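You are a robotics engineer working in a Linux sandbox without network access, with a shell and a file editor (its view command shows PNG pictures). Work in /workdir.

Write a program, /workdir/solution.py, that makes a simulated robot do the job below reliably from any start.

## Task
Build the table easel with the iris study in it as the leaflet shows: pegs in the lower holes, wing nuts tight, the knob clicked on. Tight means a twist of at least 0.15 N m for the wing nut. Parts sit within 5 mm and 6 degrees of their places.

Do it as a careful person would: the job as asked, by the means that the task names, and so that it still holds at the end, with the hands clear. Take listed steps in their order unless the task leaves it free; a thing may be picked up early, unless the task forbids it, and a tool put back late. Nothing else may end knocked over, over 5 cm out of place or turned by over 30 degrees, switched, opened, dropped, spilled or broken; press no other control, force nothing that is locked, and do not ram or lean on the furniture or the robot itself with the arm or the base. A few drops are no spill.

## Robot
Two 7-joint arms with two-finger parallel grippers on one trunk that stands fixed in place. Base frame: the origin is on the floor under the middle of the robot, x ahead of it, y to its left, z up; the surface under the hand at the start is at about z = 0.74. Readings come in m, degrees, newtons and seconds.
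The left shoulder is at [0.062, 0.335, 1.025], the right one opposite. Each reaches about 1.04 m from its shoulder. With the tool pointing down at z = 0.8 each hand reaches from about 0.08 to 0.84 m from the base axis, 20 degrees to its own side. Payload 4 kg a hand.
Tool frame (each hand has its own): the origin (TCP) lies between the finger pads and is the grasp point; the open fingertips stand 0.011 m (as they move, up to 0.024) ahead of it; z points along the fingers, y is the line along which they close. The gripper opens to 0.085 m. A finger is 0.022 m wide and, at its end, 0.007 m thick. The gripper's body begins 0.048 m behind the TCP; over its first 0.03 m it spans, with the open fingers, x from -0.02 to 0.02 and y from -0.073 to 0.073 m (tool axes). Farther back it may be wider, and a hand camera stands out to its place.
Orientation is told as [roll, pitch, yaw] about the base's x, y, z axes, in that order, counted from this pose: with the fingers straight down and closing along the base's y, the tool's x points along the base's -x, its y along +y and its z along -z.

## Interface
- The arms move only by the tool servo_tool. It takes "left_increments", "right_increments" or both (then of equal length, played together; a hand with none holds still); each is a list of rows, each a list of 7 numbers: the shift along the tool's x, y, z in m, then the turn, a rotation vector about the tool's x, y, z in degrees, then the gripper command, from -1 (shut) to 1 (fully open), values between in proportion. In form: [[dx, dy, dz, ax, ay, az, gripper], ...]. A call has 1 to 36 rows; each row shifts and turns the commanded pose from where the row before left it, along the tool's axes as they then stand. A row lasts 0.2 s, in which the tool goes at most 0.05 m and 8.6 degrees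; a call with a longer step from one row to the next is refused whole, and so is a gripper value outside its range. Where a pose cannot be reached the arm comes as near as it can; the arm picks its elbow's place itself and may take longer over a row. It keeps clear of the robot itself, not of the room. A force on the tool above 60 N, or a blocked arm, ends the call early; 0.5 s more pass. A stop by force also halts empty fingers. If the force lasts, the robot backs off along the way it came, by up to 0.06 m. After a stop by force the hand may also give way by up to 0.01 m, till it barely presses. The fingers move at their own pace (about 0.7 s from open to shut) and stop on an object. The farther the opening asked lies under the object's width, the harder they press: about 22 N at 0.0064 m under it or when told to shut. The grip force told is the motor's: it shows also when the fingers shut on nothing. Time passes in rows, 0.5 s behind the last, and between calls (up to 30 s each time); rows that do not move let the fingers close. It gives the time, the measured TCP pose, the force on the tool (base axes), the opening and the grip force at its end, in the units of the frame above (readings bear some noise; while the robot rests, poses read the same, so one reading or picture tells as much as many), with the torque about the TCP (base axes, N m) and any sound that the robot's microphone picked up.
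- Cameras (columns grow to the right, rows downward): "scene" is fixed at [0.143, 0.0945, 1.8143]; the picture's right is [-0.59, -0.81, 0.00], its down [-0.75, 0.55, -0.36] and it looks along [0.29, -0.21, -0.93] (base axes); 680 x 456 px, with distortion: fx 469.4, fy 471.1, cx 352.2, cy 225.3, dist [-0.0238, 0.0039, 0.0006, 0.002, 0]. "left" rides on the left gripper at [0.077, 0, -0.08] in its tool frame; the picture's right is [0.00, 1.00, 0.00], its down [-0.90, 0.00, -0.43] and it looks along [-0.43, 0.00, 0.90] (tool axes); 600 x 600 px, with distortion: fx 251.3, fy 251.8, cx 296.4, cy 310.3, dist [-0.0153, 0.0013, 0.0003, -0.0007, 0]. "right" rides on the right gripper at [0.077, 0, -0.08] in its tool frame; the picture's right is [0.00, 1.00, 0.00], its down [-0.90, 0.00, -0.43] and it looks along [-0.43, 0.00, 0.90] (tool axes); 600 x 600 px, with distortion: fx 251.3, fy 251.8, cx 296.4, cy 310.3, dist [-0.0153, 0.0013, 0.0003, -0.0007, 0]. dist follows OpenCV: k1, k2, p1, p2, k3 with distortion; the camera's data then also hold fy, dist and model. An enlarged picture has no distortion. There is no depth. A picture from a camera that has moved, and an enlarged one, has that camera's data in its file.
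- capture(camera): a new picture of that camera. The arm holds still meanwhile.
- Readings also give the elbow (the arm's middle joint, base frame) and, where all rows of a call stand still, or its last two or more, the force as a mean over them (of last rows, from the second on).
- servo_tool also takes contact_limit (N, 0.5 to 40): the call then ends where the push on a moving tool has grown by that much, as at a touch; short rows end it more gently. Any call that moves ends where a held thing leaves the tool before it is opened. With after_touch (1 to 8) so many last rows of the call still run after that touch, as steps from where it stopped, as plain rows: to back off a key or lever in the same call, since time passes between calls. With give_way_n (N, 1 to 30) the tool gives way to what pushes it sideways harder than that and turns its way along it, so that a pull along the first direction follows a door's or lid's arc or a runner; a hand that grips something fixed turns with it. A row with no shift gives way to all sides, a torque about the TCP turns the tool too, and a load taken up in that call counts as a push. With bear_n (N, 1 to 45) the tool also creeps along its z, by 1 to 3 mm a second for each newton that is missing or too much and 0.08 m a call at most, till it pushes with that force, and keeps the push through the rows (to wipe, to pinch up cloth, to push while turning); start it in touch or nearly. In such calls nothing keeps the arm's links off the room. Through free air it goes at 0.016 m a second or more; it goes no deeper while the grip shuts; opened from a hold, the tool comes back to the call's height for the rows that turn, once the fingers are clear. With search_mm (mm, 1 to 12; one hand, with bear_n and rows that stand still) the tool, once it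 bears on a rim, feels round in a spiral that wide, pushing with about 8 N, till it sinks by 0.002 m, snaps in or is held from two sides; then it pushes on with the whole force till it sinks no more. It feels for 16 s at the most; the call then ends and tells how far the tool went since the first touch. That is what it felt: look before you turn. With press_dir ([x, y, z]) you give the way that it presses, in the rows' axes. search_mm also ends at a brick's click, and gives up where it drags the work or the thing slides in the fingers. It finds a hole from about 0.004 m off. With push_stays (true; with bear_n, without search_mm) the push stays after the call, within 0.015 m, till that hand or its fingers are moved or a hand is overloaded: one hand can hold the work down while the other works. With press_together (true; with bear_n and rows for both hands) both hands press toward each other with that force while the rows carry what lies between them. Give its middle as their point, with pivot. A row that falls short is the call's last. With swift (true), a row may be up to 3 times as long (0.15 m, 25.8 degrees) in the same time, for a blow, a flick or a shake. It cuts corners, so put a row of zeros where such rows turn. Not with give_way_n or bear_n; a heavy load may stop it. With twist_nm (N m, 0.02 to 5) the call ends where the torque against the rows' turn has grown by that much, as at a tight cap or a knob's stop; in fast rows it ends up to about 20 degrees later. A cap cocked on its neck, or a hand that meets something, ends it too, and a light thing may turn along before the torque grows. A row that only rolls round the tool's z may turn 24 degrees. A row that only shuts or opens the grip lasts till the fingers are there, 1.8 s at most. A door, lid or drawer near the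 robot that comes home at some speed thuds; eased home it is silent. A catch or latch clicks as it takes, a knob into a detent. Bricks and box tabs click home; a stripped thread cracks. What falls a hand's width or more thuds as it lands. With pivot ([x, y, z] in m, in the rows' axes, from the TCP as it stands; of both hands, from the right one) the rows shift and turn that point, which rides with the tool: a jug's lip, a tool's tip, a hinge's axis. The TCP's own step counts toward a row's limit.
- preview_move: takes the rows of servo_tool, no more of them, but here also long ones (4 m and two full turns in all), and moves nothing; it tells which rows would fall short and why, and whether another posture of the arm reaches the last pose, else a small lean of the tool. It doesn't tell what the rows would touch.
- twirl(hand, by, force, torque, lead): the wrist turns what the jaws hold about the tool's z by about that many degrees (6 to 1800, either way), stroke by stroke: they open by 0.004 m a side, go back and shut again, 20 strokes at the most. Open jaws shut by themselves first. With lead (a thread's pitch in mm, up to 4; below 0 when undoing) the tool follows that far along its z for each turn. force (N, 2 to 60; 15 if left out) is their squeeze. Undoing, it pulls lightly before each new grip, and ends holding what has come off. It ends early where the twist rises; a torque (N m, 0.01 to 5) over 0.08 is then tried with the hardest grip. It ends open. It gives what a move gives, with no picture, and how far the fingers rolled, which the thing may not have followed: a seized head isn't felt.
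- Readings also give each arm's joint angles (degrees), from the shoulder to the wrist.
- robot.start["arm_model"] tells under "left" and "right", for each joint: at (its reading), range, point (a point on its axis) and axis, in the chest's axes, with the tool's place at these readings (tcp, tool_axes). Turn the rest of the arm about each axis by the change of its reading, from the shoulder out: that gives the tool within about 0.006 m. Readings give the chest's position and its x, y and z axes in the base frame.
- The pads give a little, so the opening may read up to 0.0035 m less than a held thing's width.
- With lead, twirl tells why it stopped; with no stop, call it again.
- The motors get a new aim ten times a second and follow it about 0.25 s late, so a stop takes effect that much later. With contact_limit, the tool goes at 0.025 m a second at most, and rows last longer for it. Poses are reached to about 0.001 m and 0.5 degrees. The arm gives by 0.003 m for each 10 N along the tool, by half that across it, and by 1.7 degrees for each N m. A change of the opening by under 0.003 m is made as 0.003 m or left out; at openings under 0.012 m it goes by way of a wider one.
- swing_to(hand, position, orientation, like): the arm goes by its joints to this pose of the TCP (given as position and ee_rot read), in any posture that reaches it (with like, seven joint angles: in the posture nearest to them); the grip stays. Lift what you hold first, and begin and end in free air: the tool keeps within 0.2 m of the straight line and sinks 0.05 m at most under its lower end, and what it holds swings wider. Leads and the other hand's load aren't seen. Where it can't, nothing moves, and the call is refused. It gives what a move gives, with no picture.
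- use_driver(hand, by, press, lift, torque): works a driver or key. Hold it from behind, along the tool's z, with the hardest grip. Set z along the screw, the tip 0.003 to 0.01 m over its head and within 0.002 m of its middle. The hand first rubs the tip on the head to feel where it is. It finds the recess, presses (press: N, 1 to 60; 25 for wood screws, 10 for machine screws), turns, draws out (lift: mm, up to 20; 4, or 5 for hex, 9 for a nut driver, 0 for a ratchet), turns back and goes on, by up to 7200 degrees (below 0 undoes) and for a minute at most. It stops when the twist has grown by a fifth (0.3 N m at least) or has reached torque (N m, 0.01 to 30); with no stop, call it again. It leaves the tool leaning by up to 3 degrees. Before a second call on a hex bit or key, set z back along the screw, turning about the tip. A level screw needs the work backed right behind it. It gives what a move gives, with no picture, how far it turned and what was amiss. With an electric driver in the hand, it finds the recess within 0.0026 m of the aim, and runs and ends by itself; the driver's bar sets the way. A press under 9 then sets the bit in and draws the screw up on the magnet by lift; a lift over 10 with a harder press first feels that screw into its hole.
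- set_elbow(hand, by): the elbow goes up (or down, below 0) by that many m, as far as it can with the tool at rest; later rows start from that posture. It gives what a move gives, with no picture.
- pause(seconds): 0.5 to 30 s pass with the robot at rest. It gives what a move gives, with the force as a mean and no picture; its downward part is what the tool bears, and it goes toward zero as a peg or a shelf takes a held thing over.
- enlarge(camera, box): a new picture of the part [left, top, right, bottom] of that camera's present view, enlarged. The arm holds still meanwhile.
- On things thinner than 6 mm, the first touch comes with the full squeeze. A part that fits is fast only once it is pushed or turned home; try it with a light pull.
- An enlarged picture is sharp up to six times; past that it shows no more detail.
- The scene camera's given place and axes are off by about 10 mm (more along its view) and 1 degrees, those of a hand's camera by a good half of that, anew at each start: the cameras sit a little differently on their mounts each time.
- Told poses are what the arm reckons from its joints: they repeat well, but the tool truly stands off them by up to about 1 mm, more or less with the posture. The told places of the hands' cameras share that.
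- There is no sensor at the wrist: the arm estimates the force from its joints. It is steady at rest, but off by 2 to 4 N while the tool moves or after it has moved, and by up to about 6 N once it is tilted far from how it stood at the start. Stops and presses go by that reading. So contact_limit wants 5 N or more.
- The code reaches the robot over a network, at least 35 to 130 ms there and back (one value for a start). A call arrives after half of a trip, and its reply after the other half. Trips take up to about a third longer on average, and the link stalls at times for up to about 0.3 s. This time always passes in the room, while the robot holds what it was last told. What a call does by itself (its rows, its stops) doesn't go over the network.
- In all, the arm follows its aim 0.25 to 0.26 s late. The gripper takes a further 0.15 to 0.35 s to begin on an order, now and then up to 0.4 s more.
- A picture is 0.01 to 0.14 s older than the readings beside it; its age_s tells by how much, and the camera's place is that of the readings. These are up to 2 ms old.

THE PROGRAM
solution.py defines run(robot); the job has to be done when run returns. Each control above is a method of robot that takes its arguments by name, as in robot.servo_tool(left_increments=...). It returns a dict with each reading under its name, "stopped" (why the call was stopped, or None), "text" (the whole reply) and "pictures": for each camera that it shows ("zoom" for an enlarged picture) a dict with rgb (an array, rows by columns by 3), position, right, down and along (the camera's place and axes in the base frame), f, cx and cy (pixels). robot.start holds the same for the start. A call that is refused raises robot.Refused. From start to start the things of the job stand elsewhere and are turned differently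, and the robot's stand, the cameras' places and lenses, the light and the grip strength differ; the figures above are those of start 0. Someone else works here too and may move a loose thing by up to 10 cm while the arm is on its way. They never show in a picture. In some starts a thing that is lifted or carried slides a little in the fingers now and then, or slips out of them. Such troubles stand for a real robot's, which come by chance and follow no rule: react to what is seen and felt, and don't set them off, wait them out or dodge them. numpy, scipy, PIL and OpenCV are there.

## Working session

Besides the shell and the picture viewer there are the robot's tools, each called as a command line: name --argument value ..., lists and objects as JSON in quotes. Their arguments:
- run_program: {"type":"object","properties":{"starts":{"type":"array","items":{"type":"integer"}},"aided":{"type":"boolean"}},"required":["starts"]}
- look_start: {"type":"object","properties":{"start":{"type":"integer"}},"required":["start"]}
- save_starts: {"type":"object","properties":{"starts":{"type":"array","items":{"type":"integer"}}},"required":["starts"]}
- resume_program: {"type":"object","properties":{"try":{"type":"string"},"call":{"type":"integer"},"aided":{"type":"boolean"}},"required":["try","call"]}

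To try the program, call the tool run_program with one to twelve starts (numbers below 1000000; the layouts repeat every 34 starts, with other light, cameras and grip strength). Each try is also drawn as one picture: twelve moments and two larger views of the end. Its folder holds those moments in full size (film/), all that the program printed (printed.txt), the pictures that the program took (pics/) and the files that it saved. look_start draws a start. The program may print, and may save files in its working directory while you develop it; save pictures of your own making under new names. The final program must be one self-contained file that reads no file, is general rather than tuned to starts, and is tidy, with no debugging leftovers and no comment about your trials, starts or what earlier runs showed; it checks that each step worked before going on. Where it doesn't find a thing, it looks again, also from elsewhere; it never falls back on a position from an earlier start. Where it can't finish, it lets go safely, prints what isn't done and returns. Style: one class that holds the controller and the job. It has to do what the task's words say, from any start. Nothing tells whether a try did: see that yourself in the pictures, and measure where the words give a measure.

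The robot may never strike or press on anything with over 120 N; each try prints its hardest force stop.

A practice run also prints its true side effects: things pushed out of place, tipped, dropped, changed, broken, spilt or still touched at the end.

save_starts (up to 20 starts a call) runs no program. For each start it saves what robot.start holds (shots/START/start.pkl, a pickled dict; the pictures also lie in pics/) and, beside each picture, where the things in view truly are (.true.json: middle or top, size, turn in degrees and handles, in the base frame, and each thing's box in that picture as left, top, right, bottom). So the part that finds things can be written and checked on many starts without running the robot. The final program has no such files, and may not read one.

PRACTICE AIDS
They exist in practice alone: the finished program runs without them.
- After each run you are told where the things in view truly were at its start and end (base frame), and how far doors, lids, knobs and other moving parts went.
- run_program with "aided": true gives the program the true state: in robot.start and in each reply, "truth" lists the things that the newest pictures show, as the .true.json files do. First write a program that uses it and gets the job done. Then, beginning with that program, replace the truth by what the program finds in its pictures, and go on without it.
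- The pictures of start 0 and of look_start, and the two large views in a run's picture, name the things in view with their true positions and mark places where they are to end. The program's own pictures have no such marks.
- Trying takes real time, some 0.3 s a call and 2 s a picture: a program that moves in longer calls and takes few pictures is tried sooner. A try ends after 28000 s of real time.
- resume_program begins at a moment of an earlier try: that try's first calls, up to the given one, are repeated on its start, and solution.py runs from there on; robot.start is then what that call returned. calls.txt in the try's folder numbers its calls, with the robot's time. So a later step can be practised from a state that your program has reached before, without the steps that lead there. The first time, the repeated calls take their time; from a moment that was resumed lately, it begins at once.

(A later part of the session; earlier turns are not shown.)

```bash
cd /workdir && cat src/s_handle.py
```

```text
    # ------------------------------------------------------------ taking parts and laying them down

    def pick(self, move):
        """Takes a part from the table and lifts it."""
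        hand, part, opening = move.hand, move.part, min(move.width + FINGER_ROOM, WIDE_OPEN)
        self.park(self.other(hand))
        hand.opening = min(hand.opening, opening)
        planned = part.pose @ move.tool
        self.travel(hand, moved(planned, LIFT * UP), move.pick)
        if not self.look_over(hand, part):
            raise Trouble(f'the {part.name} lies otherwise than it seemed')
        self.glance()
        part.shunned.append((hand, move.tool))
        tool = part.pose @ move.tool
        way = [moved(tool, height * UP) for height in (0.05, 0.03, 0.015, 0.0)]
        gap = clearance(placed(hand_boxes(move.width, FINGER_ROOM), way), self.obstacles(part)).min()
        if gap < -0.0007 or track(hand.arm, self.joints(hand), way) is None:
            raise Trouble(f'the {part.name} has to be taken in another way')
        hand.opening, hand.escape = opening, [way[1], hand.aim]
        self.run_through(hand, [hand.aim, *straight(hand.aim, way[0], 0.02), *straight(way[0], way[1], 0.007)])
        graze = GRAZE * (part.name == 'nut' and move.width > 0.02)
        if self.push(hand, moved(tool, -graze * UP)) > 0.003 + graze:
            raise Trouble(f'the fingers met something on their way to the {part.name}')
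        self.set_jaws(hand, 0.0)
        if not -0.0035 < self.reading(hand, 'opening') - move.width < 0.002:
            self.set_jaws(hand, opening)
            self.lose(part)
            raise Trouble(f'the {part.name} did not come between the fingers')
        slip = inverse(self.tool(hand)) @ part.pose @ move.tool
        hand.hold = nudge((slip[0, 3], 0, slip[2, 3], 0, rotation_vector(slip[:3, :3])[1], 0)) @ inverse(move.tool)
        hand.load, hand.width = part, move.width
        hand.origin = Record(pose=part.pose, tool=tool, joints=move.pick)
        lifted = [moved(hand.aim, height * UP) for height in (0.004, 0.01, 0.025, 0.045, LIFT)]
        self.run_through(hand, lifted)
        hand.escape = []

    def check_hold(self, hand, around=np.zeros((0, 3))):
        """Measures anew how a part sits in the fingers, where it may have slid; returns the view if it can be made out."""
        part = hand.load
        view = self.picture(hand, np.vstack([apply(self.tool(hand) @ hand.hold, corners(part.sort.form.bounds)), around]), 20)
        part.pose = view.tool @ hand.hold
        pace = min(np.ptp(part.sort.form.bounds, axis=1).max() / 8, 0.008)
        tips = (-26, -13, 13, 26) if part.name == 'nut' else (-7, 7)
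        starts = [shift(*way * pace) for way in np.array([(1, 0, 0), (-1, 0, 0), (0, 0, 1), (0, 0, -1)])]
        pads = view.tool @ shift(0, 0, fingertip(hand.width) - 0.008)
        pivot = frame(pads[:3, :3], self.centre(part)) if part.sort.small else pads
        result = self.refit([view], [part], pivot, (3, 0.4, 3, 0.4, 4, 0.4),
                            starts + [turn('y', angle) for angle in tips], 0.6 * pace)
        if result.count > 8 and result.share < 0.45:
            return None
        hand.hold = inverse(view.tool) @ part.pose
        return view

    def let_go(self, hand, way_out):
        part, hand.load = hand.load, None
        part.pose, hand.escape = self.tool(hand) @ hand.hold, [moved(hand.aim, way_out)]
        self.set_jaws(hand, hand.width + FINGER_ROOM)
        self.run_through(hand, [moved(hand.aim, way_out * share) for share in (0.06, 0.15, 0.3, 0.5, 0.75, 1)])
        hand.escape = []

    def lay(self, hand, goal, grasp, joints, lean=np.eye(4)):
        """Sets the held part down on the table, where it rights itself from its lean."""
        part = hand.load
        self.travel(hand, moved(goal @ grasp, LIFT * UP), joints)
        tool = goal @ inverse(hand.hold) if self.check_hold(hand) else goal @ grasp
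        if apart(tool, goal @ grasp)[1] > 15 or track(hand.arm, self.joints(hand), straight(hand.aim, tool)) is None:
            tool = goal @ grasp
        spare = min(lowest(placed(hand_boxes(hand.width), tool))[0] - FLOOR_ROOM,
                    lowest(placed(part.sort.form.hull, tool @ hand.hold))[0] + 0.001) - self.height
        tool, hand.escape = moved(tool, -min(spare, 0.001) * UP), [hand.aim]
        above = moved(tool, 0.05 * UP)
        self.run_through(hand, straight(hand.aim, above) + straight(above, moved(tool, 0.02 * UP), 0.015))
        self.push(hand, tool)
        self.let_go(hand, LIFT * UP)
        drift = self.centre(part) - apply(goal, part.sort.form.middle)
        part.pose, part.layings = moved(goal @ inverse(lean), drift * (1, 1, 0)), part.layings + 1
        self.look_over(hand, part)

    def shove(self, move):
        """Pushes a part along the table; afterwards it has to be found anew."""
        hand, part, (above, start, end, away) = move.hand, move.part, move.way
        self.bring(hand, above, move.pick)
        planned = self.centre(part)
        self.look_over(hand, part)
        self.set_jaws(hand, 0.0)
        start, hand.escape = moved(start, self.centre(part) - planned), [above]
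        part.shoves += 1
        if self.push(hand, start) > 0.003:
            raise Trouble(f'the fingers met something on their way to the {part.name}')
        self.push(hand, end)
        self.run_through(hand, straight(hand.aim, away, 0.01))
        part.pose, hand.escape = move.goal, []
        self.set_jaws(hand, WIDE_OPEN)
        self.lose(part)

    # ------------------------------------------------------------ seating a part

    def level(self):
        """Draws the measured easel toward its true form, standing flat on the table."""
        flat = shift(*self.site[:2, 3], self.height) @ turn('z', heading(self.site[:3, 0]))
        for part, step in zip(self.built(), LEAFLET):
            local = inverse(self.site) @ part.pose
            part.pose = flat @ (local if part.name == 'nut' else between(step.seat, local, 0.5))
        self.site, self.cover = flat, None

    def target(self, step):
        """The easel's frame as the parts that take a step's part tell it."""
        frames = [self.parts[number].pose @ inverse(LEAFLET[number].seat) for number, _ in step.mates]
        if len(frames) == 1:
            return frames[0]
        points = [apply(each, point) for each, (_, point) in zip(frames, step.mates)]
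        middle = np.mean([point for _, point in step.mates], 0)
        return shift(*np.mean(points, 0)) @ turn('z', heading(points[1] - points[0])) @ shift(*-middle)

    def before_seat(self, move, offset):
        """The tool's pose with the held part at an offset from its seat."""
        return self.target(move.step) @ shift(*offset) @ move.step.seat @ move.turn @ inverse(move.hand.hold)

    def entries(self, step):
        """Points round the places where a step's part enters the easel."""
        return np.concatenate([apply(self.site, point + corners(block(60, 60, 60))) for _, point in step.mates])

    def easel_groups(self):
        return [(self.built(), self.site, PLAY['sole'])] + [
            ([part], part.pose @ shift(0, 0, 0.02 * (part.name in ('upright', 'mast'))), PLAY[part.name])
            for part in self.built()[1:]]

    def measure(self, move, unrest=0.15, shove=0.0):
        """Measures the held part and the easel in one picture, adding to what the last pictures told.

        Meanwhile the parts may have used that share of their play, and the easel may have been shoved so far.
        """
        hand, part = move.hand, move.part
        points = apply(self.tool(hand) @ hand.hold, corners(part.sort.form.bounds))
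        tall = np.ptp(points[:, 2]) > 0.1
        view = self.picture(hand, np.vstack([self.entries(move.step), points[:0] if tall else points]))
        part.pose = view.tool @ hand.hold
        if shove:
            lever = np.sign(move.step.seat[0, 3]) * 0.185
            starts = [turn('z', np.degrees(way / lever)) for way in np.linspace(shove, 0, 3, endpoint=False)]
            self.refit([view], self.built(), self.site @ shift(-0.62 * lever), (1, 1, 0, 0, 0, 0.4), starts, 0.002)
        groups = [([part], view.tool, (1.5, 0.4, 1.5, 0.4, 2, 0.4))] + self.easel_groups()
        if self.cover is not None:
            groups = [(members, pivot, np.multiply(spread, unrest if k else 0.4))
                      for k, (members, pivot, spread) in enumerate(groups)]
        result = self.adjust([view], groups, 0.003, cover=self.cover)
        self.accept(result)
        self.cover, hand.hold = result.cover, inverse(view.tool) @ part.pose
        return result

    def across(self, step):
        """The two directions across a part's way into its seat, and the direction out of it."""
        out = self.site[:3, :3] @ unit(step.leads[0])
        return np.array([self.site[:3, 0], np.cross(out, self.site[:3, 0])]), out

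    def insight(self, move, tool):
        """For each part that takes the held one, how much a picture from this pose would tell of its place."""
        hand, step = move.hand, move.step
        view = Record(**{**vars(hand.lens), 'pose': tool @ hand.camera @ hand.mount,
                         'blockers': [(hand_boxes(hand.width)[:9], tool, 0.0),
                                      (move.part.sort.form.solids, tool @ hand.hold, -0.001)]})
        tables = []
        for number, point in step.mates:
            mate = self.parts[number]
            others = [(part.sort.form.solids, part.pose, -0.0004) for part in self.built() if part is not mate]
            samples = edge_samples(view, mate.sort.form, mate.pose, others, 3)
            points = apply(mate.pose, samples.points)
            near = np.linalg.norm(points - apply(self.site, point), axis=1) < 0.045
            rows = np.array([((project(view, points + MM * side) - samples.uv) * samples.normal).sum(1)[near]
                             for side in self.across(step)[0]])
            tables.append(rows @ rows.T)
        return np.array(tables)

    def peek(self, move):
        """Where the held part hides the places it has to enter, looks at them from beside."""
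        hand, step = move.hand, move.step
        known = self.insight(move, hand.aim)

        def doubt(tables):
            return (1 / (1 + np.linalg.eigvalsh(tables))).sum()

        if np.linalg.eigvalsh(known).min() > 6:
            return
        outer = self.before_seat(move, step.leads[-1])
        self.run_through(hand, straight(hand.aim, outer, 0.015))
        fixed = np.concatenate([self.obstacles(move.part), self.arm_boxes(self.other(hand))])
        choices = []
        for x, y in itertools.product((-0.14, -0.07, 0, 0.07, 0.14), (-0.06, 0, 0.06)):
            pose = moved(outer, self.site[:3, :3] @ (x, y, 0))
            way = straight(outer, pose, 0.01)
            path = track(hand.arm, self.joints(hand), way[3::4] + way[-1:])
            boxes = np.concatenate([placed(hand_boxes(hand.width), way), placed(move.part.sort.form.hull, way @ hand.hold)], 1)
            if path is not None and path[:, 3].min() > 15 and clearance(boxes, fixed).min() > 0.01:
                choices.append((pose, self.insight(move, pose)))
        for _ in range(2):
            pose, tables = min(choices, key=lambda choice: doubt(known + choice[1]), default=(outer, 0))
            if np.linalg.eigvalsh(known).min() > 6 or doubt(known + tables) > 0.7 * doubt(known):
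                break
            self.run_through(hand, straight(hand.aim, outer, 0.03) + straight(outer, pose, 0.03))
            hand.escape, known = [outer], known + tables
            self.measure(move)
        self.run_through(hand, straight(hand.aim, self.before_seat(move, step.leads[-1]), 0.03))

    def approach(self, move):
        """Brings the held part before its seat, and measures both."""
        hand, step = move.hand, move.step
        lead = self.site[:3, :3] @ step.leads[-1]
        self.travel(hand, moved(move.goal @ move.tool, lead), move.place)
        self.level()
        view = self.check_hold(hand, self.entries(step))
        if view is None:
            raise Trouble(f'the {move.part.name} sits askew in the fingers')
        self.find_easel(view, self.site[:3, 3])
        self.level()
        way = [self.before_seat(move, offset) for offset in (*step.leads[::-1], (0, 0, 0))]
        if (clearance(placed(hand_boxes(hand.width), way), self.obstacles(move.part)).min() < -0.002
                or track(hand.arm, self.joints(hand), straight(hand.aim, way[1]) + straight(*way[1:])) is None):
            raise Trouble(f'the {move.part.name} cannot be seated as it sits in the fingers')
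        hand.escape = [way[0]]
        self.run_through(hand, straight(hand.aim, way[0], 0.01) + straight(way[0], way[1], 0.01))
        self.measure(move)
        self.peek(move)
        self.run_through(hand, straight(hand.aim, self.before_seat(move, step.leads[0]), 0.01))

    def off_seat(self, move):
        """How far the held part is from its seat."""
        return (self.tool(move.hand) - self.before_seat(move, (0, 0, 0)))[:3, 3]

    def drive(self, move, offset):
        """Pushes the held part gently along its way, so far off its middle; returns where it caught, if it did.

        A peg that catches shoves the light easel along unfelt. So it goes in by stages, with a look after each.
        """
        hand, peg, out = move.hand, move.step.name == 'peg', self.across(move.step)[1]
        for stage in (0.012, 0.006, -0.0005) if peg else (-0.002,):
            self.push(hand, moved(self.before_seat(move, (0, 0, 0)), offset + stage * out))
            off = self.off_seat(move)
            if off @ out < max(stage, 0) + move.step.slack:
                self.measure(move, 0.7, 0.006 * peg)
                if self.off_seat(move) @ out < max(stage, 0) + move.step.slack + 0.001 * (not peg):
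                    continue
            back = np.linalg.norm(move.step.leads[0]) - self.off_seat(move) @ out if peg else 0.005
            self.run_through(hand, straight(hand.aim, moved(hand.aim, back * out), 0.005))
            self.measure(move, 0.7, -0.006 * peg)
            return off
        return None

    def insert(self, move):
        """Brings the held part into its seat; where it catches, tries the likeliest place beside."""
        hand, step = move.hand, move.step
        sides, out = self.across(step)
        sight = sides @ unit(apply(self.site, step.mates[0][1]) - (hand.aim @ hand.camera)[:3, 3])
        doubt = 0.00087 ** 2 * (np.eye(2) + 2 * np.outer(sight, sight))
        offsets = plane_grid(np.zeros(3), 0.00301, 0.0001)[..., :2]
        belief = (1 + (offsets @ np.linalg.inv(doubt) * offsets).sum(2)) ** -2.5
        self.measure(move)
        for attempt in range(12):
            chance = ndimage.gaussian_filter(ndimage.uniform_filter(belief, 11), 2.5)
            offset = offsets.reshape(-1, 2)[chance.argmax()] @ sides
            aim = moved(self.before_seat(move, (0, 0, 0)), offset + out * (self.off_seat(move) @ out))
            hand.escape = [self.before_seat(move, lead) for lead in step.leads]
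            for _ in range(1 if attempt else 2):
                self.run_through(hand, [moved(aim, out * more * MM) for more in (5, 5, 2, -1)])
            self.run_through(hand, [moved(aim, 0.003 * out)] * 2)
            caught = self.drive(move, offset)
            if caught is None:
                return
            for place, weight in ((caught, 0.8), (offset, 0.35)):
                fits = 1 / (1 + np.exp((np.abs(offsets - sides @ place) - 0.0005) / 0.0001))
                if step.name != 'foot':
                    belief *= 1 - weight * fits.prod(2)
                elif caught @ out > NOTCH_CATCH:
                    belief *= 1 - weight * fits[..., 0]
                else:
                    belief *= 1 - weight * (1 - fits[..., 0] * (1 - fits[..., 1]))
        raise Trouble(f'the {move.part.name} does not go into its seat')

    def enter(self, part):
        """Counts a part as built in."""
        number = self.number(part)
        self.parts[number], self.parts[self.done] = self.parts[self.done], part
        seat = self.site @ LEAFLET[self.done].seat
        if part.name != 'nut':
            part.pose = min(part.pose @ part.sort.alike, key=lambda pose: apart(pose, seat)[1])
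        if part.name not in ('nut', 'peg'):
            part.pose = moved(part.pose, (seat[2, 3] - part.pose[2, 3]) * UP)
        self.done += 1

    def seat(self, move):
        hand, part = move.hand, move.part
        self.approach(move)
        self.insert(move)
        self.let_go(hand, move.exit)
        self.enter(part)
        if not self.is_seated([self.picture(hand, apply(part.pose, corners(part.sort.form.bounds + (-0.03, 0.03))))]):
            raise Trouble(f'the {part.name} is not seen in its seat')

    def is_seated(self, views):
        """Measures the easel in the views; tells whether nothing speaks against its last part being in its seat."""
        part, step = self.built()[-1], LEAFLET[self.done - 1]
        result = self.adjust(views, self.easel_groups(), 0.003)
        count, share = result.seen[id(part)]
        if count >= 12 and share < 0.4:
            return False
        self.accept(result)
        return np.linalg.norm((part.pose - self.site @ step.seat)[:2, 3]) < 0.005

    # ------------------------------------------------------------ making fast

    def see_from_above(self, hand, part):
        """Measures the easel and a part on its top; returns the part's height in the easel."""
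        view = self.picture(hand, apply(part.pose, corners(block(70, 70, (-20, 30)))))
        self.find_easel(view, part.pose[:3, 3])
        starts = [turn('z', angle) for angle in (-30, -15, 15, 30) if part.name == 'nut']
        if self.refit([view], [part], part.pose, (0.7, 0.7, 1.5, 0, 0, 8), starts, 0.002).share < 0.35:
            raise Trouble(f'the {part.name} is not seen in its seat')
        return (inverse(self.site) @ part.pose)[2, 3]

    def tighten(self, nut):
        """Turns a wing nut down with the pads as paddles, half a turn a stroke, till the twist is well over what is asked."""
        def spot():
            return np.array([*nut.pose[:2, 3], self.site[2, 3] + PADDLE_HEIGHT])

        def centred():
            """The pose straight over the nut, with the tool's heading as it is."""
            return shift(*spot()) @ turn('z', heading(-hand.aim[:3, 0])) @ frame(FINGERS_DOWN) @ shift(0, 0, -fingertip(0.01))

        wings = heading(nut.pose[:3, 0])
        stand = self.from_above(spot(), (wings, wings + 180), self.obstacles(nut), CLEAR_OF_WINGS, (-140, 45))
        if stand is None:
            raise Trouble('the nut is out of reach from above')
        hand = stand.hand
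        self.bring(hand, moved(stand.pose, 0.025 * UP), stand.joints)
        self.set_jaws(hand, CLEAR_OF_WINGS)
        self.see_from_above(hand, nut)
        hand.escape = [hand.aim]
        self.run_through(hand, [moved(centred(), 0.018 * UP)])
        if self.push(hand, centred()) > 0.003:
            raise Trouble('the fingers met something beside the nut')
        self.set_jaws(hand, PADDLE_OPENING)
        strokes, wary, turned = 0, 0, max(90 + self.joints(hand)[6] * hand.arm.signs[6], 0)
        for _ in range(120):
            if turned > (230 if wary else 170):
                strokes, turned = strokes + 1, turned - 180
                nut.pose = (shift(*nut.pose[:2, 3], max(nut.pose[2, 3] - 0.0005, self.site[2, 3] + TIGHT_HEIGHT))
                            @ turn('z', heading(hand.aim[:3, 0]) + 32))
                back = [(0, CLEAR_OF_WINGS)] + [(-22.5, CLEAR_OF_WINGS)] * 8
                if strokes % 4 == 1:
                    self.twist(hand, back)
                    self.see_from_above(hand, nut)
                    self.run_through(hand, [moved(centred(), 0.003 * UP), centred()])
                    back = []
                self.twist(hand, back + [(0, PADDLE_OPENING)])
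            if wary:
                angle, stopped = self.twist(hand, [(5, PADDLE_OPENING), (0, PADDLE_OPENING)])
            else:
                rows = int((180 - turned) / 20.5) + 1
                angle, stopped = self.twist(hand, [((180 - turned) / rows, PADDLE_OPENING)] * rows, twist_nm=0.25)
            squeeze, turned = self.reading(hand, 'gripper_force'), turned + angle
            if squeeze > TIGHT_SQUEEZE or strokes > 20:
                break
            if stopped:
                self.run_through(hand, [centred()])
            wary = 4 if stopped or squeeze > 1.6 else max(wary - 1, 0)
        nut.pose = shift(*nut.pose[:2, 3], self.site[2, 3] + TIGHT_HEIGHT) @ turn('z', heading(hand.aim[:3, 0]) + 38)
        self.set_jaws(hand, CLEAR_OF_WINGS)
        self.run_through(hand, straight(hand.aim, moved(hand.aim, 0.03 * UP), 0.01))
        hand.escape = []
        if self.see_from_above(hand, nut) > TIGHT_HEIGHT + 0.002 or squeeze <= TIGHT_SQUEEZE:
            raise Trouble('the nut is not tight yet')
        nut.fast = True

    def click_on(self, knob):
        """Presses the knob down with the shut fingertips till it clicks."""
        def spot():
            return apply(knob.pose, (0, 0, knob.sort.form.bounds[2, 1]))

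        stand = self.from_above(spot(), range(0, 360, 15), self.obstacles(knob), 0.0)
        if stand is None:
            raise Trouble('the knob is out of reach from above')
        hand, planned = stand.hand, spot()
        self.bring(hand, moved(stand.pose, 0.025 * UP), stand.joints)
        self.see_from_above(hand, knob)
        self.set_jaws(hand, 0.0)
        pose, hand.escape = moved(stand.pose, spot() - planned), [hand.aim]
        self.run_through(hand, [moved(pose, height * UP) for height in (0.02, 0.012, 0.005)])
        self.push(hand, moved(pose, -0.002 * UP))
        for _ in range(14):
            if self.clicked or self.reading(hand, 'force')[2] > 32:
                break
            self.run_through(hand, [moved(hand.aim, -0.0015 * UP)] * 3)
        pressed = self.reading(hand, 'force')[2] > 32
        self.run_through(hand, straight(hand.aim, hand.escape[0], 0.01))
        hand.escape = []
        self.set_jaws(hand, CLEAR_OF_WINGS)
        self.see_from_above(hand, knob)
        if not self.clicked and not pressed:
            raise Trouble('the knob has not clicked')
        knob.fast = True
```

```bash
cd /workdir && cat src/t_job.py src/r_survey.py
```

```text
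    # ------------------------------------------------------------ the job

    def advance(self):
        """Does the next thing that brings the easel on."""
        if self.done and not self.built()[-1].fast:
            part, self.unsure = self.built()[-1], True
            (self.tighten if part.name == 'nut' else self.click_on)(part)
            self.unsure = False
            return
        name = LEAFLET[self.done].name
        if any(part.last is not None for part in self.missing()) or all(part.name != name for part in self.loose()):
            self.search()
        if all(part.name != name for part in self.loose()):
            raise Trouble(f'the {name} is not to be found')
        if self.site is None:
            self.choose_site()
            return
        move = self.plan()
        if move.tool is None:
            self.shove(move)
            return
        self.pick(move)
        if move.step and self.done:
            self.clicked, self.unsure = False, True
            self.seat(move)
            self.unsure = False
        else:
            self.lay(move.hand, move.goal, move.tool, move.place, move.lean)
            if move.step:
                self.enter(move.part)
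                self.site = move.part.pose
        move.part.shunned = []

    def back_off(self):
        """Draws the hands out of where they are, and lays what they hold back where it came from."""
        for hand in self.hands:
            way, hand.escape = hand.escape, []
            if way and hand.load is None and self.reading(hand, 'gripper_force') > 1:
                self.set_jaws(hand, self.reading(hand, 'opening') + FINGER_ROOM)
            if not all(self.push(hand, pose) < 0.012 for pose in way) and hand.load is not None:
                part = hand.load
                self.let_go(hand, -LIFT * hand.aim[:3, 2])
                self.lose(part)
            if hand.load is not None:
                self.lay(hand, hand.origin.pose, inverse(hand.origin.pose) @ hand.origin.tool, hand.origin.joints)

    def set_down(self, hand):
        """Lowers what a hand still holds till it touches, and lets go of it there."""
        if hand.load is not None:
            self.push(hand, moved(hand.aim, (self.height - hand.aim[2, 3]) * UP))
            self.let_go(hand, LIFT * UP)

    def relocate(self, views):
        """Finds the easel in the views, wherever near its site it has been shoved; tells how well it shows."""
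        spots = plane_grid(self.site[:3, 3], 0.12, 0.003).reshape(-1, 3)
        yaws, starts = heading(self.site[:3, 0]) + np.arange(-36, 37, 1.5), []
        for view, (part, step) in itertools.product(views, zip(self.built()[:3], LEAFLET)):
            stuff = foreground(view, part.sort.tone, (), self.height)
            places = best_places(view, stuff, outline_of(part.sort, step.seat), spots, yaws, 2)
            starts += [inverse(self.site) @ place for place, _ in places]
        self.level()
        return self.refit(views, self.built(), self.site, (4, 4, 1, 0, 0, 3), starts, 0.006).share

    def review(self):
        """Looks at the easel from two sides, to tell whether its last part has left it or the next has fallen in."""
        height = max(self.centre(part)[2] for part in self.built())
        views = self.look_around(self.hands, np.array([*self.site[:2, 3], (height + self.height) / 2]), 0.3, [(20, 40)] * 2)
        self.unsure = False
        if not views:
            return
        if self.relocate(views) < 0.5 and self.done == 1:
            self.lose(self.parts[0])
            self.site, self.done = None, 0
        elif self.done > 1 and not self.is_seated(views):
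            self.lose(self.built()[-1])
            self.done -= 1
        elif self.done < len(LEAFLET):
            step = LEAFLET[self.done]
            for part in [part for part in self.missing() if part.name == step.name][:1]:
                part.pose = self.target(step) @ step.seat
                starts = [turn('z', angle) for angle in range(15, 180, 15) if part.name == 'nut']
                result = self.refit(views, [part], part.pose, PLAY[part.name], starts, 0.003)
                if result.count > 20 and result.share > 0.65:
                    part.last = None
                    self.enter(part)
                else:
                    part.pose = None

    def is_finished(self):
        return self.done == len(LEAFLET) and self.parts[-1].fast

    def build(self):
        """Builds the easel; after a trouble it backs off, looks again and goes on."""
        troubles, tasks = [0] * (len(LEAFLET) + 1), [self.survey]
        while (tasks or not self.is_finished()) and max(troubles) < 15:
            task = tasks.pop(0) if tasks else self.advance
            try:
                task()
            except Exception as trouble:
                print(f'With {self.done} parts in place: {trouble}.')
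                troubles[self.done] += 1
                tasks = [self.back_off] + [self.survey] * ('unseen' in self.fixtures) + [self.review] * self.unsure

    def finish(self):
        """Lets go of everything, clears the hands away and tells what is not done."""
        for hand, task in itertools.product(self.hands, (lambda _: self.back_off(), self.set_down, self.park)):
            try:
                task(hand)
            except Exception as trouble:
                print(f'While clearing away: {trouble}.')
        undone = [part.name for number, part in enumerate(self.parts) if number >= self.done or not part.fast]
        print('Not done: ' + ', '.join(undone) + '.' if undone else 'The easel is built.')


def run(robot):
    builder = EaselBuilder(robot)
    builder.build()
    builder.finish()

    # ------------------------------------------------------------ surveying the room

    def resting_place(self, hand):
        """A pose and posture beside the trunk in which the arm hides little of the table from the scene camera."""
        side, choices = np.sign(hand.arm.shoulder[1]), []
        watched = apply(inverse(self.scene.pose), plane_grid(self.middle, 0.45, 0.03))
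        for angle in (15, 40, 65, 90):
            place = hand.arm.shoulder + apply(turn('z', side * angle), (0.33, 0, 0.09))
            poses = np.array([pose_from_reading(place, (0, 0, side * (angle + yaw))) for yaw in (-30, 10, 50, 90)])
            joints = postures(hand.arm, poses)
            cost = strain(hand.arm, joints) + np.abs(np.nan_to_num(joints) - self.joints(hand)).max(2) / 300
            for i, k in zip(*np.unravel_index(np.argsort(cost, None)[:4], cost.shape)):
                if np.isfinite(cost[i, k]):
                    mask = silhouette(self.scene, as_blockers(self.arm_boxes(hand, joints[i, k]), 0.0))
                    hides = np.nanmean(look_up(self.scene, mask, watched))
                    choices.append(Record(pose=poses[i], joints=joints[i, k],
                                          cost=cost[i, k] + 12 * hides + abs(angle - 30) / 150))
        return min(choices, key=lambda choice: choice.cost)

    def park(self, hand):
        if apart(self.tool(hand), hand.rest.pose)[0] > 0.02:
            self.travel(hand, hand.rest.pose, hand.rest.joints)

    def bring(self, hand, pose, joints):
        """Takes a hand to a pose over the table, with the other one out of the way."""
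        self.park(self.other(hand))
        self.travel(hand, pose, joints)

    def read_room(self, view):
        """Finds the table's edges and the leaflet in a view; tells whether they showed well."""
        corner, lengths = table_corner(view, self.middle, np.arange(-60, 91))
        spots = plane_grid(self.middle, 0.7, 0.01).reshape(-1, 3)
        local = apply(inverse(corner), spots)
        yaws = heading(corner[:3, 0]) - 90 + np.arange(-36, 37, 2.0)
        board, score = best_places(view, tone_map(view, 'paper') / 0.25, board_outline(),
                                   spots[(local[:, 0] > 0.25) & (local[:, 1] < -0.1)], yaws, 1)[0]
        depth = apply(inverse(corner), board[:3, 3])[0] + 0.19
        self.table = Record(pose=corner, depth=depth)
        self.fixtures['leaflet'] = np.concatenate([placed(block(440, (-8, 30), (-10, 310))[None], board @ BOARD_LEAN)[0],
                                                   placed(block(440, (60, 260), (0, 100))[None], board)[0]])
        self.fixtures['wall'] = placed(block((0, 500), 3000, (-700, 1500))[None], corner @ shift(depth))[0]
        return lengths[0] > 0.25 and lengths[1] > 0.1 and score > 0.5

    def stuff(self, view, tone, without=None):
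        """The map of a view that shows where there is such stuff, with the things that are known blanked out."""
        if tone not in view.maps:
            view.maps[tone] = foreground(view, tone, as_blockers(self.fixtures['leaflet'], -0.005), self.height)
        covered = silhouette(view, as_blockers(self.fixtures.get('rack', ()), -0.002))
        for part in self.parts:
            if part is not without and part.pose is not None:
                if view.maps.get(id(part), [None])[0] is not part.pose:
                    view.maps[id(part)] = part.pose, silhouette(view, [(part.sort.form.solids, part.pose, -0.001)])
                covered |= view.maps[id(part)][1]
        return np.where(covered, np.nan, view.maps[tone])

    def guesses(self, view, name, any_way):
        """Yields the poses in which the outline of a kind of part shows on the table in a view."""
        sort = KINDS[name]
        stuff, points = self.stuff(view, sort.tone), plane_grid(self.middle, 0.75, 0.003)
        for rest in sort.rests if any_way else sort.rests[:1]:
            rest = moved(rest, RACK_FLOOR * UP) if name == 'study' and rest[2, 2] > 0.9 else rest
            outline = outline_of(sort, rest)
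            tops = apply(inverse(view.pose), points + outline.points[:, :2, 2].max() * UP)
            spots = points[ndimage.binary_dilation(look_up(view, stuff, tops) > 0.4, iterations=4)]
            spots = spots[self.within(spots) > 0]
            pace = np.clip(np.degrees(0.007 / np.ptp(outline.points[..., :2], axis=(0, 1)).max()), 2, 15)
            yaws = np.arange(0, 360 if sort.small else 180, pace)
            for place, score in best_places(view, stuff, outline, spots, yaws, 6) if len(spots) else ():
                if score > 0.35:
                    yield place @ rest
                    yield flipped(sort, place @ rest)

    def rated(self, name, pose, views, sag=0.0, without=None):
        """A part fitted to the views from this pose on, with a mark up to 1 for how well it shows in the best two."""
        sort = KINDS[name]
        guess = Record(name=name, sort=sort, pose=pose)
        spread = (3, 3, sag, 0, 0, min(0.4 / np.ptp(sort.form.bounds, axis=1).max(), 12))
        result = self.adjust(views, [([guess], shift(*self.centre(guess)), spread)], 0.005, without=without)
        guess.pose, marks = result.poses[id(guess)], []
        outline = outline_of(sort, guess.pose)
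        for view, (count, share) in zip(views, result.support):
            contrast, sight = stands_out(view, self.stuff(view, sort.tone, without), outline)
            if count > 8 and sight > 0.45:
                marks.append(0.6 * share + 0.4 * contrast - 0.3 * max(0.8 - sight, 0))
        guess.mark, guess.sighted = float(np.mean(sorted(marks)[-2:] or [0])), bool(marks)
        guess.share, guess.score = result.share, result.score
        sight = self.centre(guess) - views[0].pose[:3, 3]
        guess.pose = moved(guess.pose, sight * (pose[2, 3] - guess.pose[2, 3]) / sight[2])
        return guess

    def likeliest(self, part, views, sag=0.0):
        """Of the ways in which a part may lie within its outline, the one that the views bear out best."""
        guesses = [self.rated(part.name, pose, views, sag, part) for pose in lookalikes(part.sort, part.pose)]
        for guess in guesses:
            if part.name == 'study':
                guess.score = 10 * sum(painted(view, guess.pose) for view in views)
            elif guess.pose[2, :3] @ part.sort.rests[0][2, :3] < -0.9:
                guess.score -= 0.2 * abs(guess.score)
            guess.expected = guess is guesses[0]
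        return max(guesses, key=lambda guess: guess.score + guess.expected * (2 + 0.02 * abs(guess.score)))

    def detect(self, view, views, least, any_way=False, sag=0.0):
        """Looks in a view for the parts that are missing, the large ones first, and takes those that the views bear out."""
        for small in (False, True):
            names = {part.name for part in self.missing() if part.sort.small == small}
            found = [self.rated(name, pose, [view], sag) for name in sorted(names) for pose in self.guesses(view, name, any_way)]
            found = [self.rated(guess.name, guess.pose, views, sag) for guess in found if guess.mark > least - 0.12]
            for guess, (name, place) in itertools.product(found, self.mirages):
                guess.mark -= 0.1 * (guess.name == name and np.linalg.norm(self.centre(guess) - place) < 0.008)
            for guess in sorted(found, key=lambda guess: -guess.mark):
                part = next((part for part in self.missing() if part.name == guess.name), None)
                taken = np.concatenate([hull_at(each.sort, each.pose) for each in self.parts
                                        if each.pose is not None] + [self.fixtures['leaflet']])
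                if part and guess.mark > least and clearance(placed(guess.sort.form.hull, guess.pose), taken)[0] > -0.003:
                    part.pose, part.last = guess.pose, None
                    part.pose = self.likeliest(part, views, sag).pose
                    if part.name == 'study' and 'rack' not in self.fixtures:
                        self.fixtures['rack'] = placed(RACK[None], part.pose)[0]

    def find_room(self):
        """Looks till the table's edges and the leaflet show well, and returns the view that shows them."""
        for hand in (None, None, *self.hands):
            spot = hand and self.viewpoint([hand], self.middle, 0.5, (), (20, 40))
            if spot:
                self.bring(hand, spot.pose, spot.joints)
            view = self.picture(hand)
            if self.read_room(view):
                return view
        raise Trouble('the table and the leaflet cannot be made out')

    def survey(self):
        """Finds the table, the leaflet and the parts, and how the cameras sit on their mounts."""
        self.fixtures['unseen'] = placed(block((250, 1500), 3000, (0, 940))[None], np.eye(4))[0]
        for hand in self.hands:
            hand.rest = self.resting_place(hand)
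        for hand in self.hands:
            self.park(hand)
        overview = self.find_room()
        self.fixtures['unseen'] = placed(block((250, 1500), 3000, (0, 880))[None], np.eye(4))[0]
        tiles = [self.picture(None, apply(self.table.pose @ shift(0.22, y), corners(block(480, 420, (0, 50)))))
                 for y in (-0.17, -0.42, -0.67)]
        views = []
        for hand in self.hands:
            out = (self.middle - hand.arm.shoulder) * (1, 1, 0)
            point = self.middle - unit(out) * max(np.linalg.norm(out) - 0.58, 0)
            views += self.look_around([hand], point, 0.33, ((0, 20), (0, 20), (40,)))
        for view in views:
            if sum(not part.sort.small for part in self.loose()) < 4:
                self.detect(view, [view], 0.7, sag=8)
        if sum(not part.sort.small for part in self.loose()) < 3:
            raise Trouble('too few parts are in sight')
        self.calibrate(views + tiles, True)
        for part in self.loose():
            self.lose(part)
        self.fixtures.pop('rack', None)
        overview.pose = overview.told @ (overview.hand.mount if overview.hand else self.scene_mount)
        self.read_room(overview)
        for least, view in itertools.product((0.75, 0.65), tiles + views):
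            self.detect(view, views + tiles, least)
        self.calibrate(views + tiles, False)
        self.search()
        del self.fixtures['unseen']

    def outlooks(self, near):
        """Yields views from one place after another, first of the table round a point and then of all the rest."""
        for hand in self.hands:
            if apart(self.tool(hand), hand.rest.pose)[0] > 0.02:
                yield self.picture(hand)
        for hand in self.hands:
            self.park(hand)
        yield self.picture(None, near + corners(block(400, 400, (0, 50))))
        yield from self.look_around(self.hands, near, 0.3, ((0, 20), (20, 40)))
        points = apply(self.table.pose, [(x, y, 0) for x in (0.12, 0.36) for y in np.arange(-0.12, -1.0, -0.22)])
        points = sorted(points, key=lambda point: np.linalg.norm(point - near))
        for hand in self.hands:
            self.park(hand)
        for point in points:
            yield self.picture(None, point + corners(block(340, 340, (0, 50))))
        for point in points:
            yield from self.look_around(self.hands, point, 0.3)

    def search(self):
        """Looks for the missing parts, in whatever way they may lie."""
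        if not self.missing():
            return
        near = next((part.last for part in self.missing() if part.last is not None), self.middle)
        views = []
        for view in self.outlooks(np.array([*near[:2], self.height])):
            views = [view, *views[:3]]
            self.detect(view, views, 0.72 if len(views) < 4 else 0.66, any_way=True)
            if not self.missing():
                return
        self.mirages = []
        for part in self.missing():
            part.last = None

    def verify(self, view, parts, least):
        """Takes the loose parts that a view should show and doesn't for lost, and measures those seen from close by."""
        for part in parts:
            guess = self.rated(part.name, part.pose, [view], without=part)
            if guess.sighted and guess.mark < least:
                self.lose(part)
            elif view.hand and (guess.mark > 0.65 or not guess.sighted and guess.share > 0.7):
                part.pose = guess.pose

    def look_over(self, hand, part):
        """Measures a lying part and its neighbours from close by; tells whether it lies the way it was thought to."""
        view = self.picture(hand, apply(part.pose, corners(part.sort.form.bounds + (-0.025, 0.025))))
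        near = [each for each in self.loose() if each is not part
                and clearance(hull_at(each.sort, each.pose)[None], hull_at(part.sort, part.pose))[0] < 0.04]
        guess = self.likeliest(part, [view])
        if (guess.mark if guess.sighted else guess.share) < 0.5:
            self.disbelieve(part)
            raise Trouble(f'the {part.name} is not where it was')
        part.pose = guess.pose
        self.verify(view, near, 0.35)
        return guess.expected

    def glance(self):
        """Makes sure with the scene camera that nobody has moved a loose part."""
        parts = self.loose()
        points = np.concatenate([apply(part.pose, corners(part.sort.form.bounds)) for part in parts])
        self.verify(self.picture(None, points), parts, 0.3)
        if len(self.loose()) < len(parts):
            raise Trouble('a part is not where it was')
```

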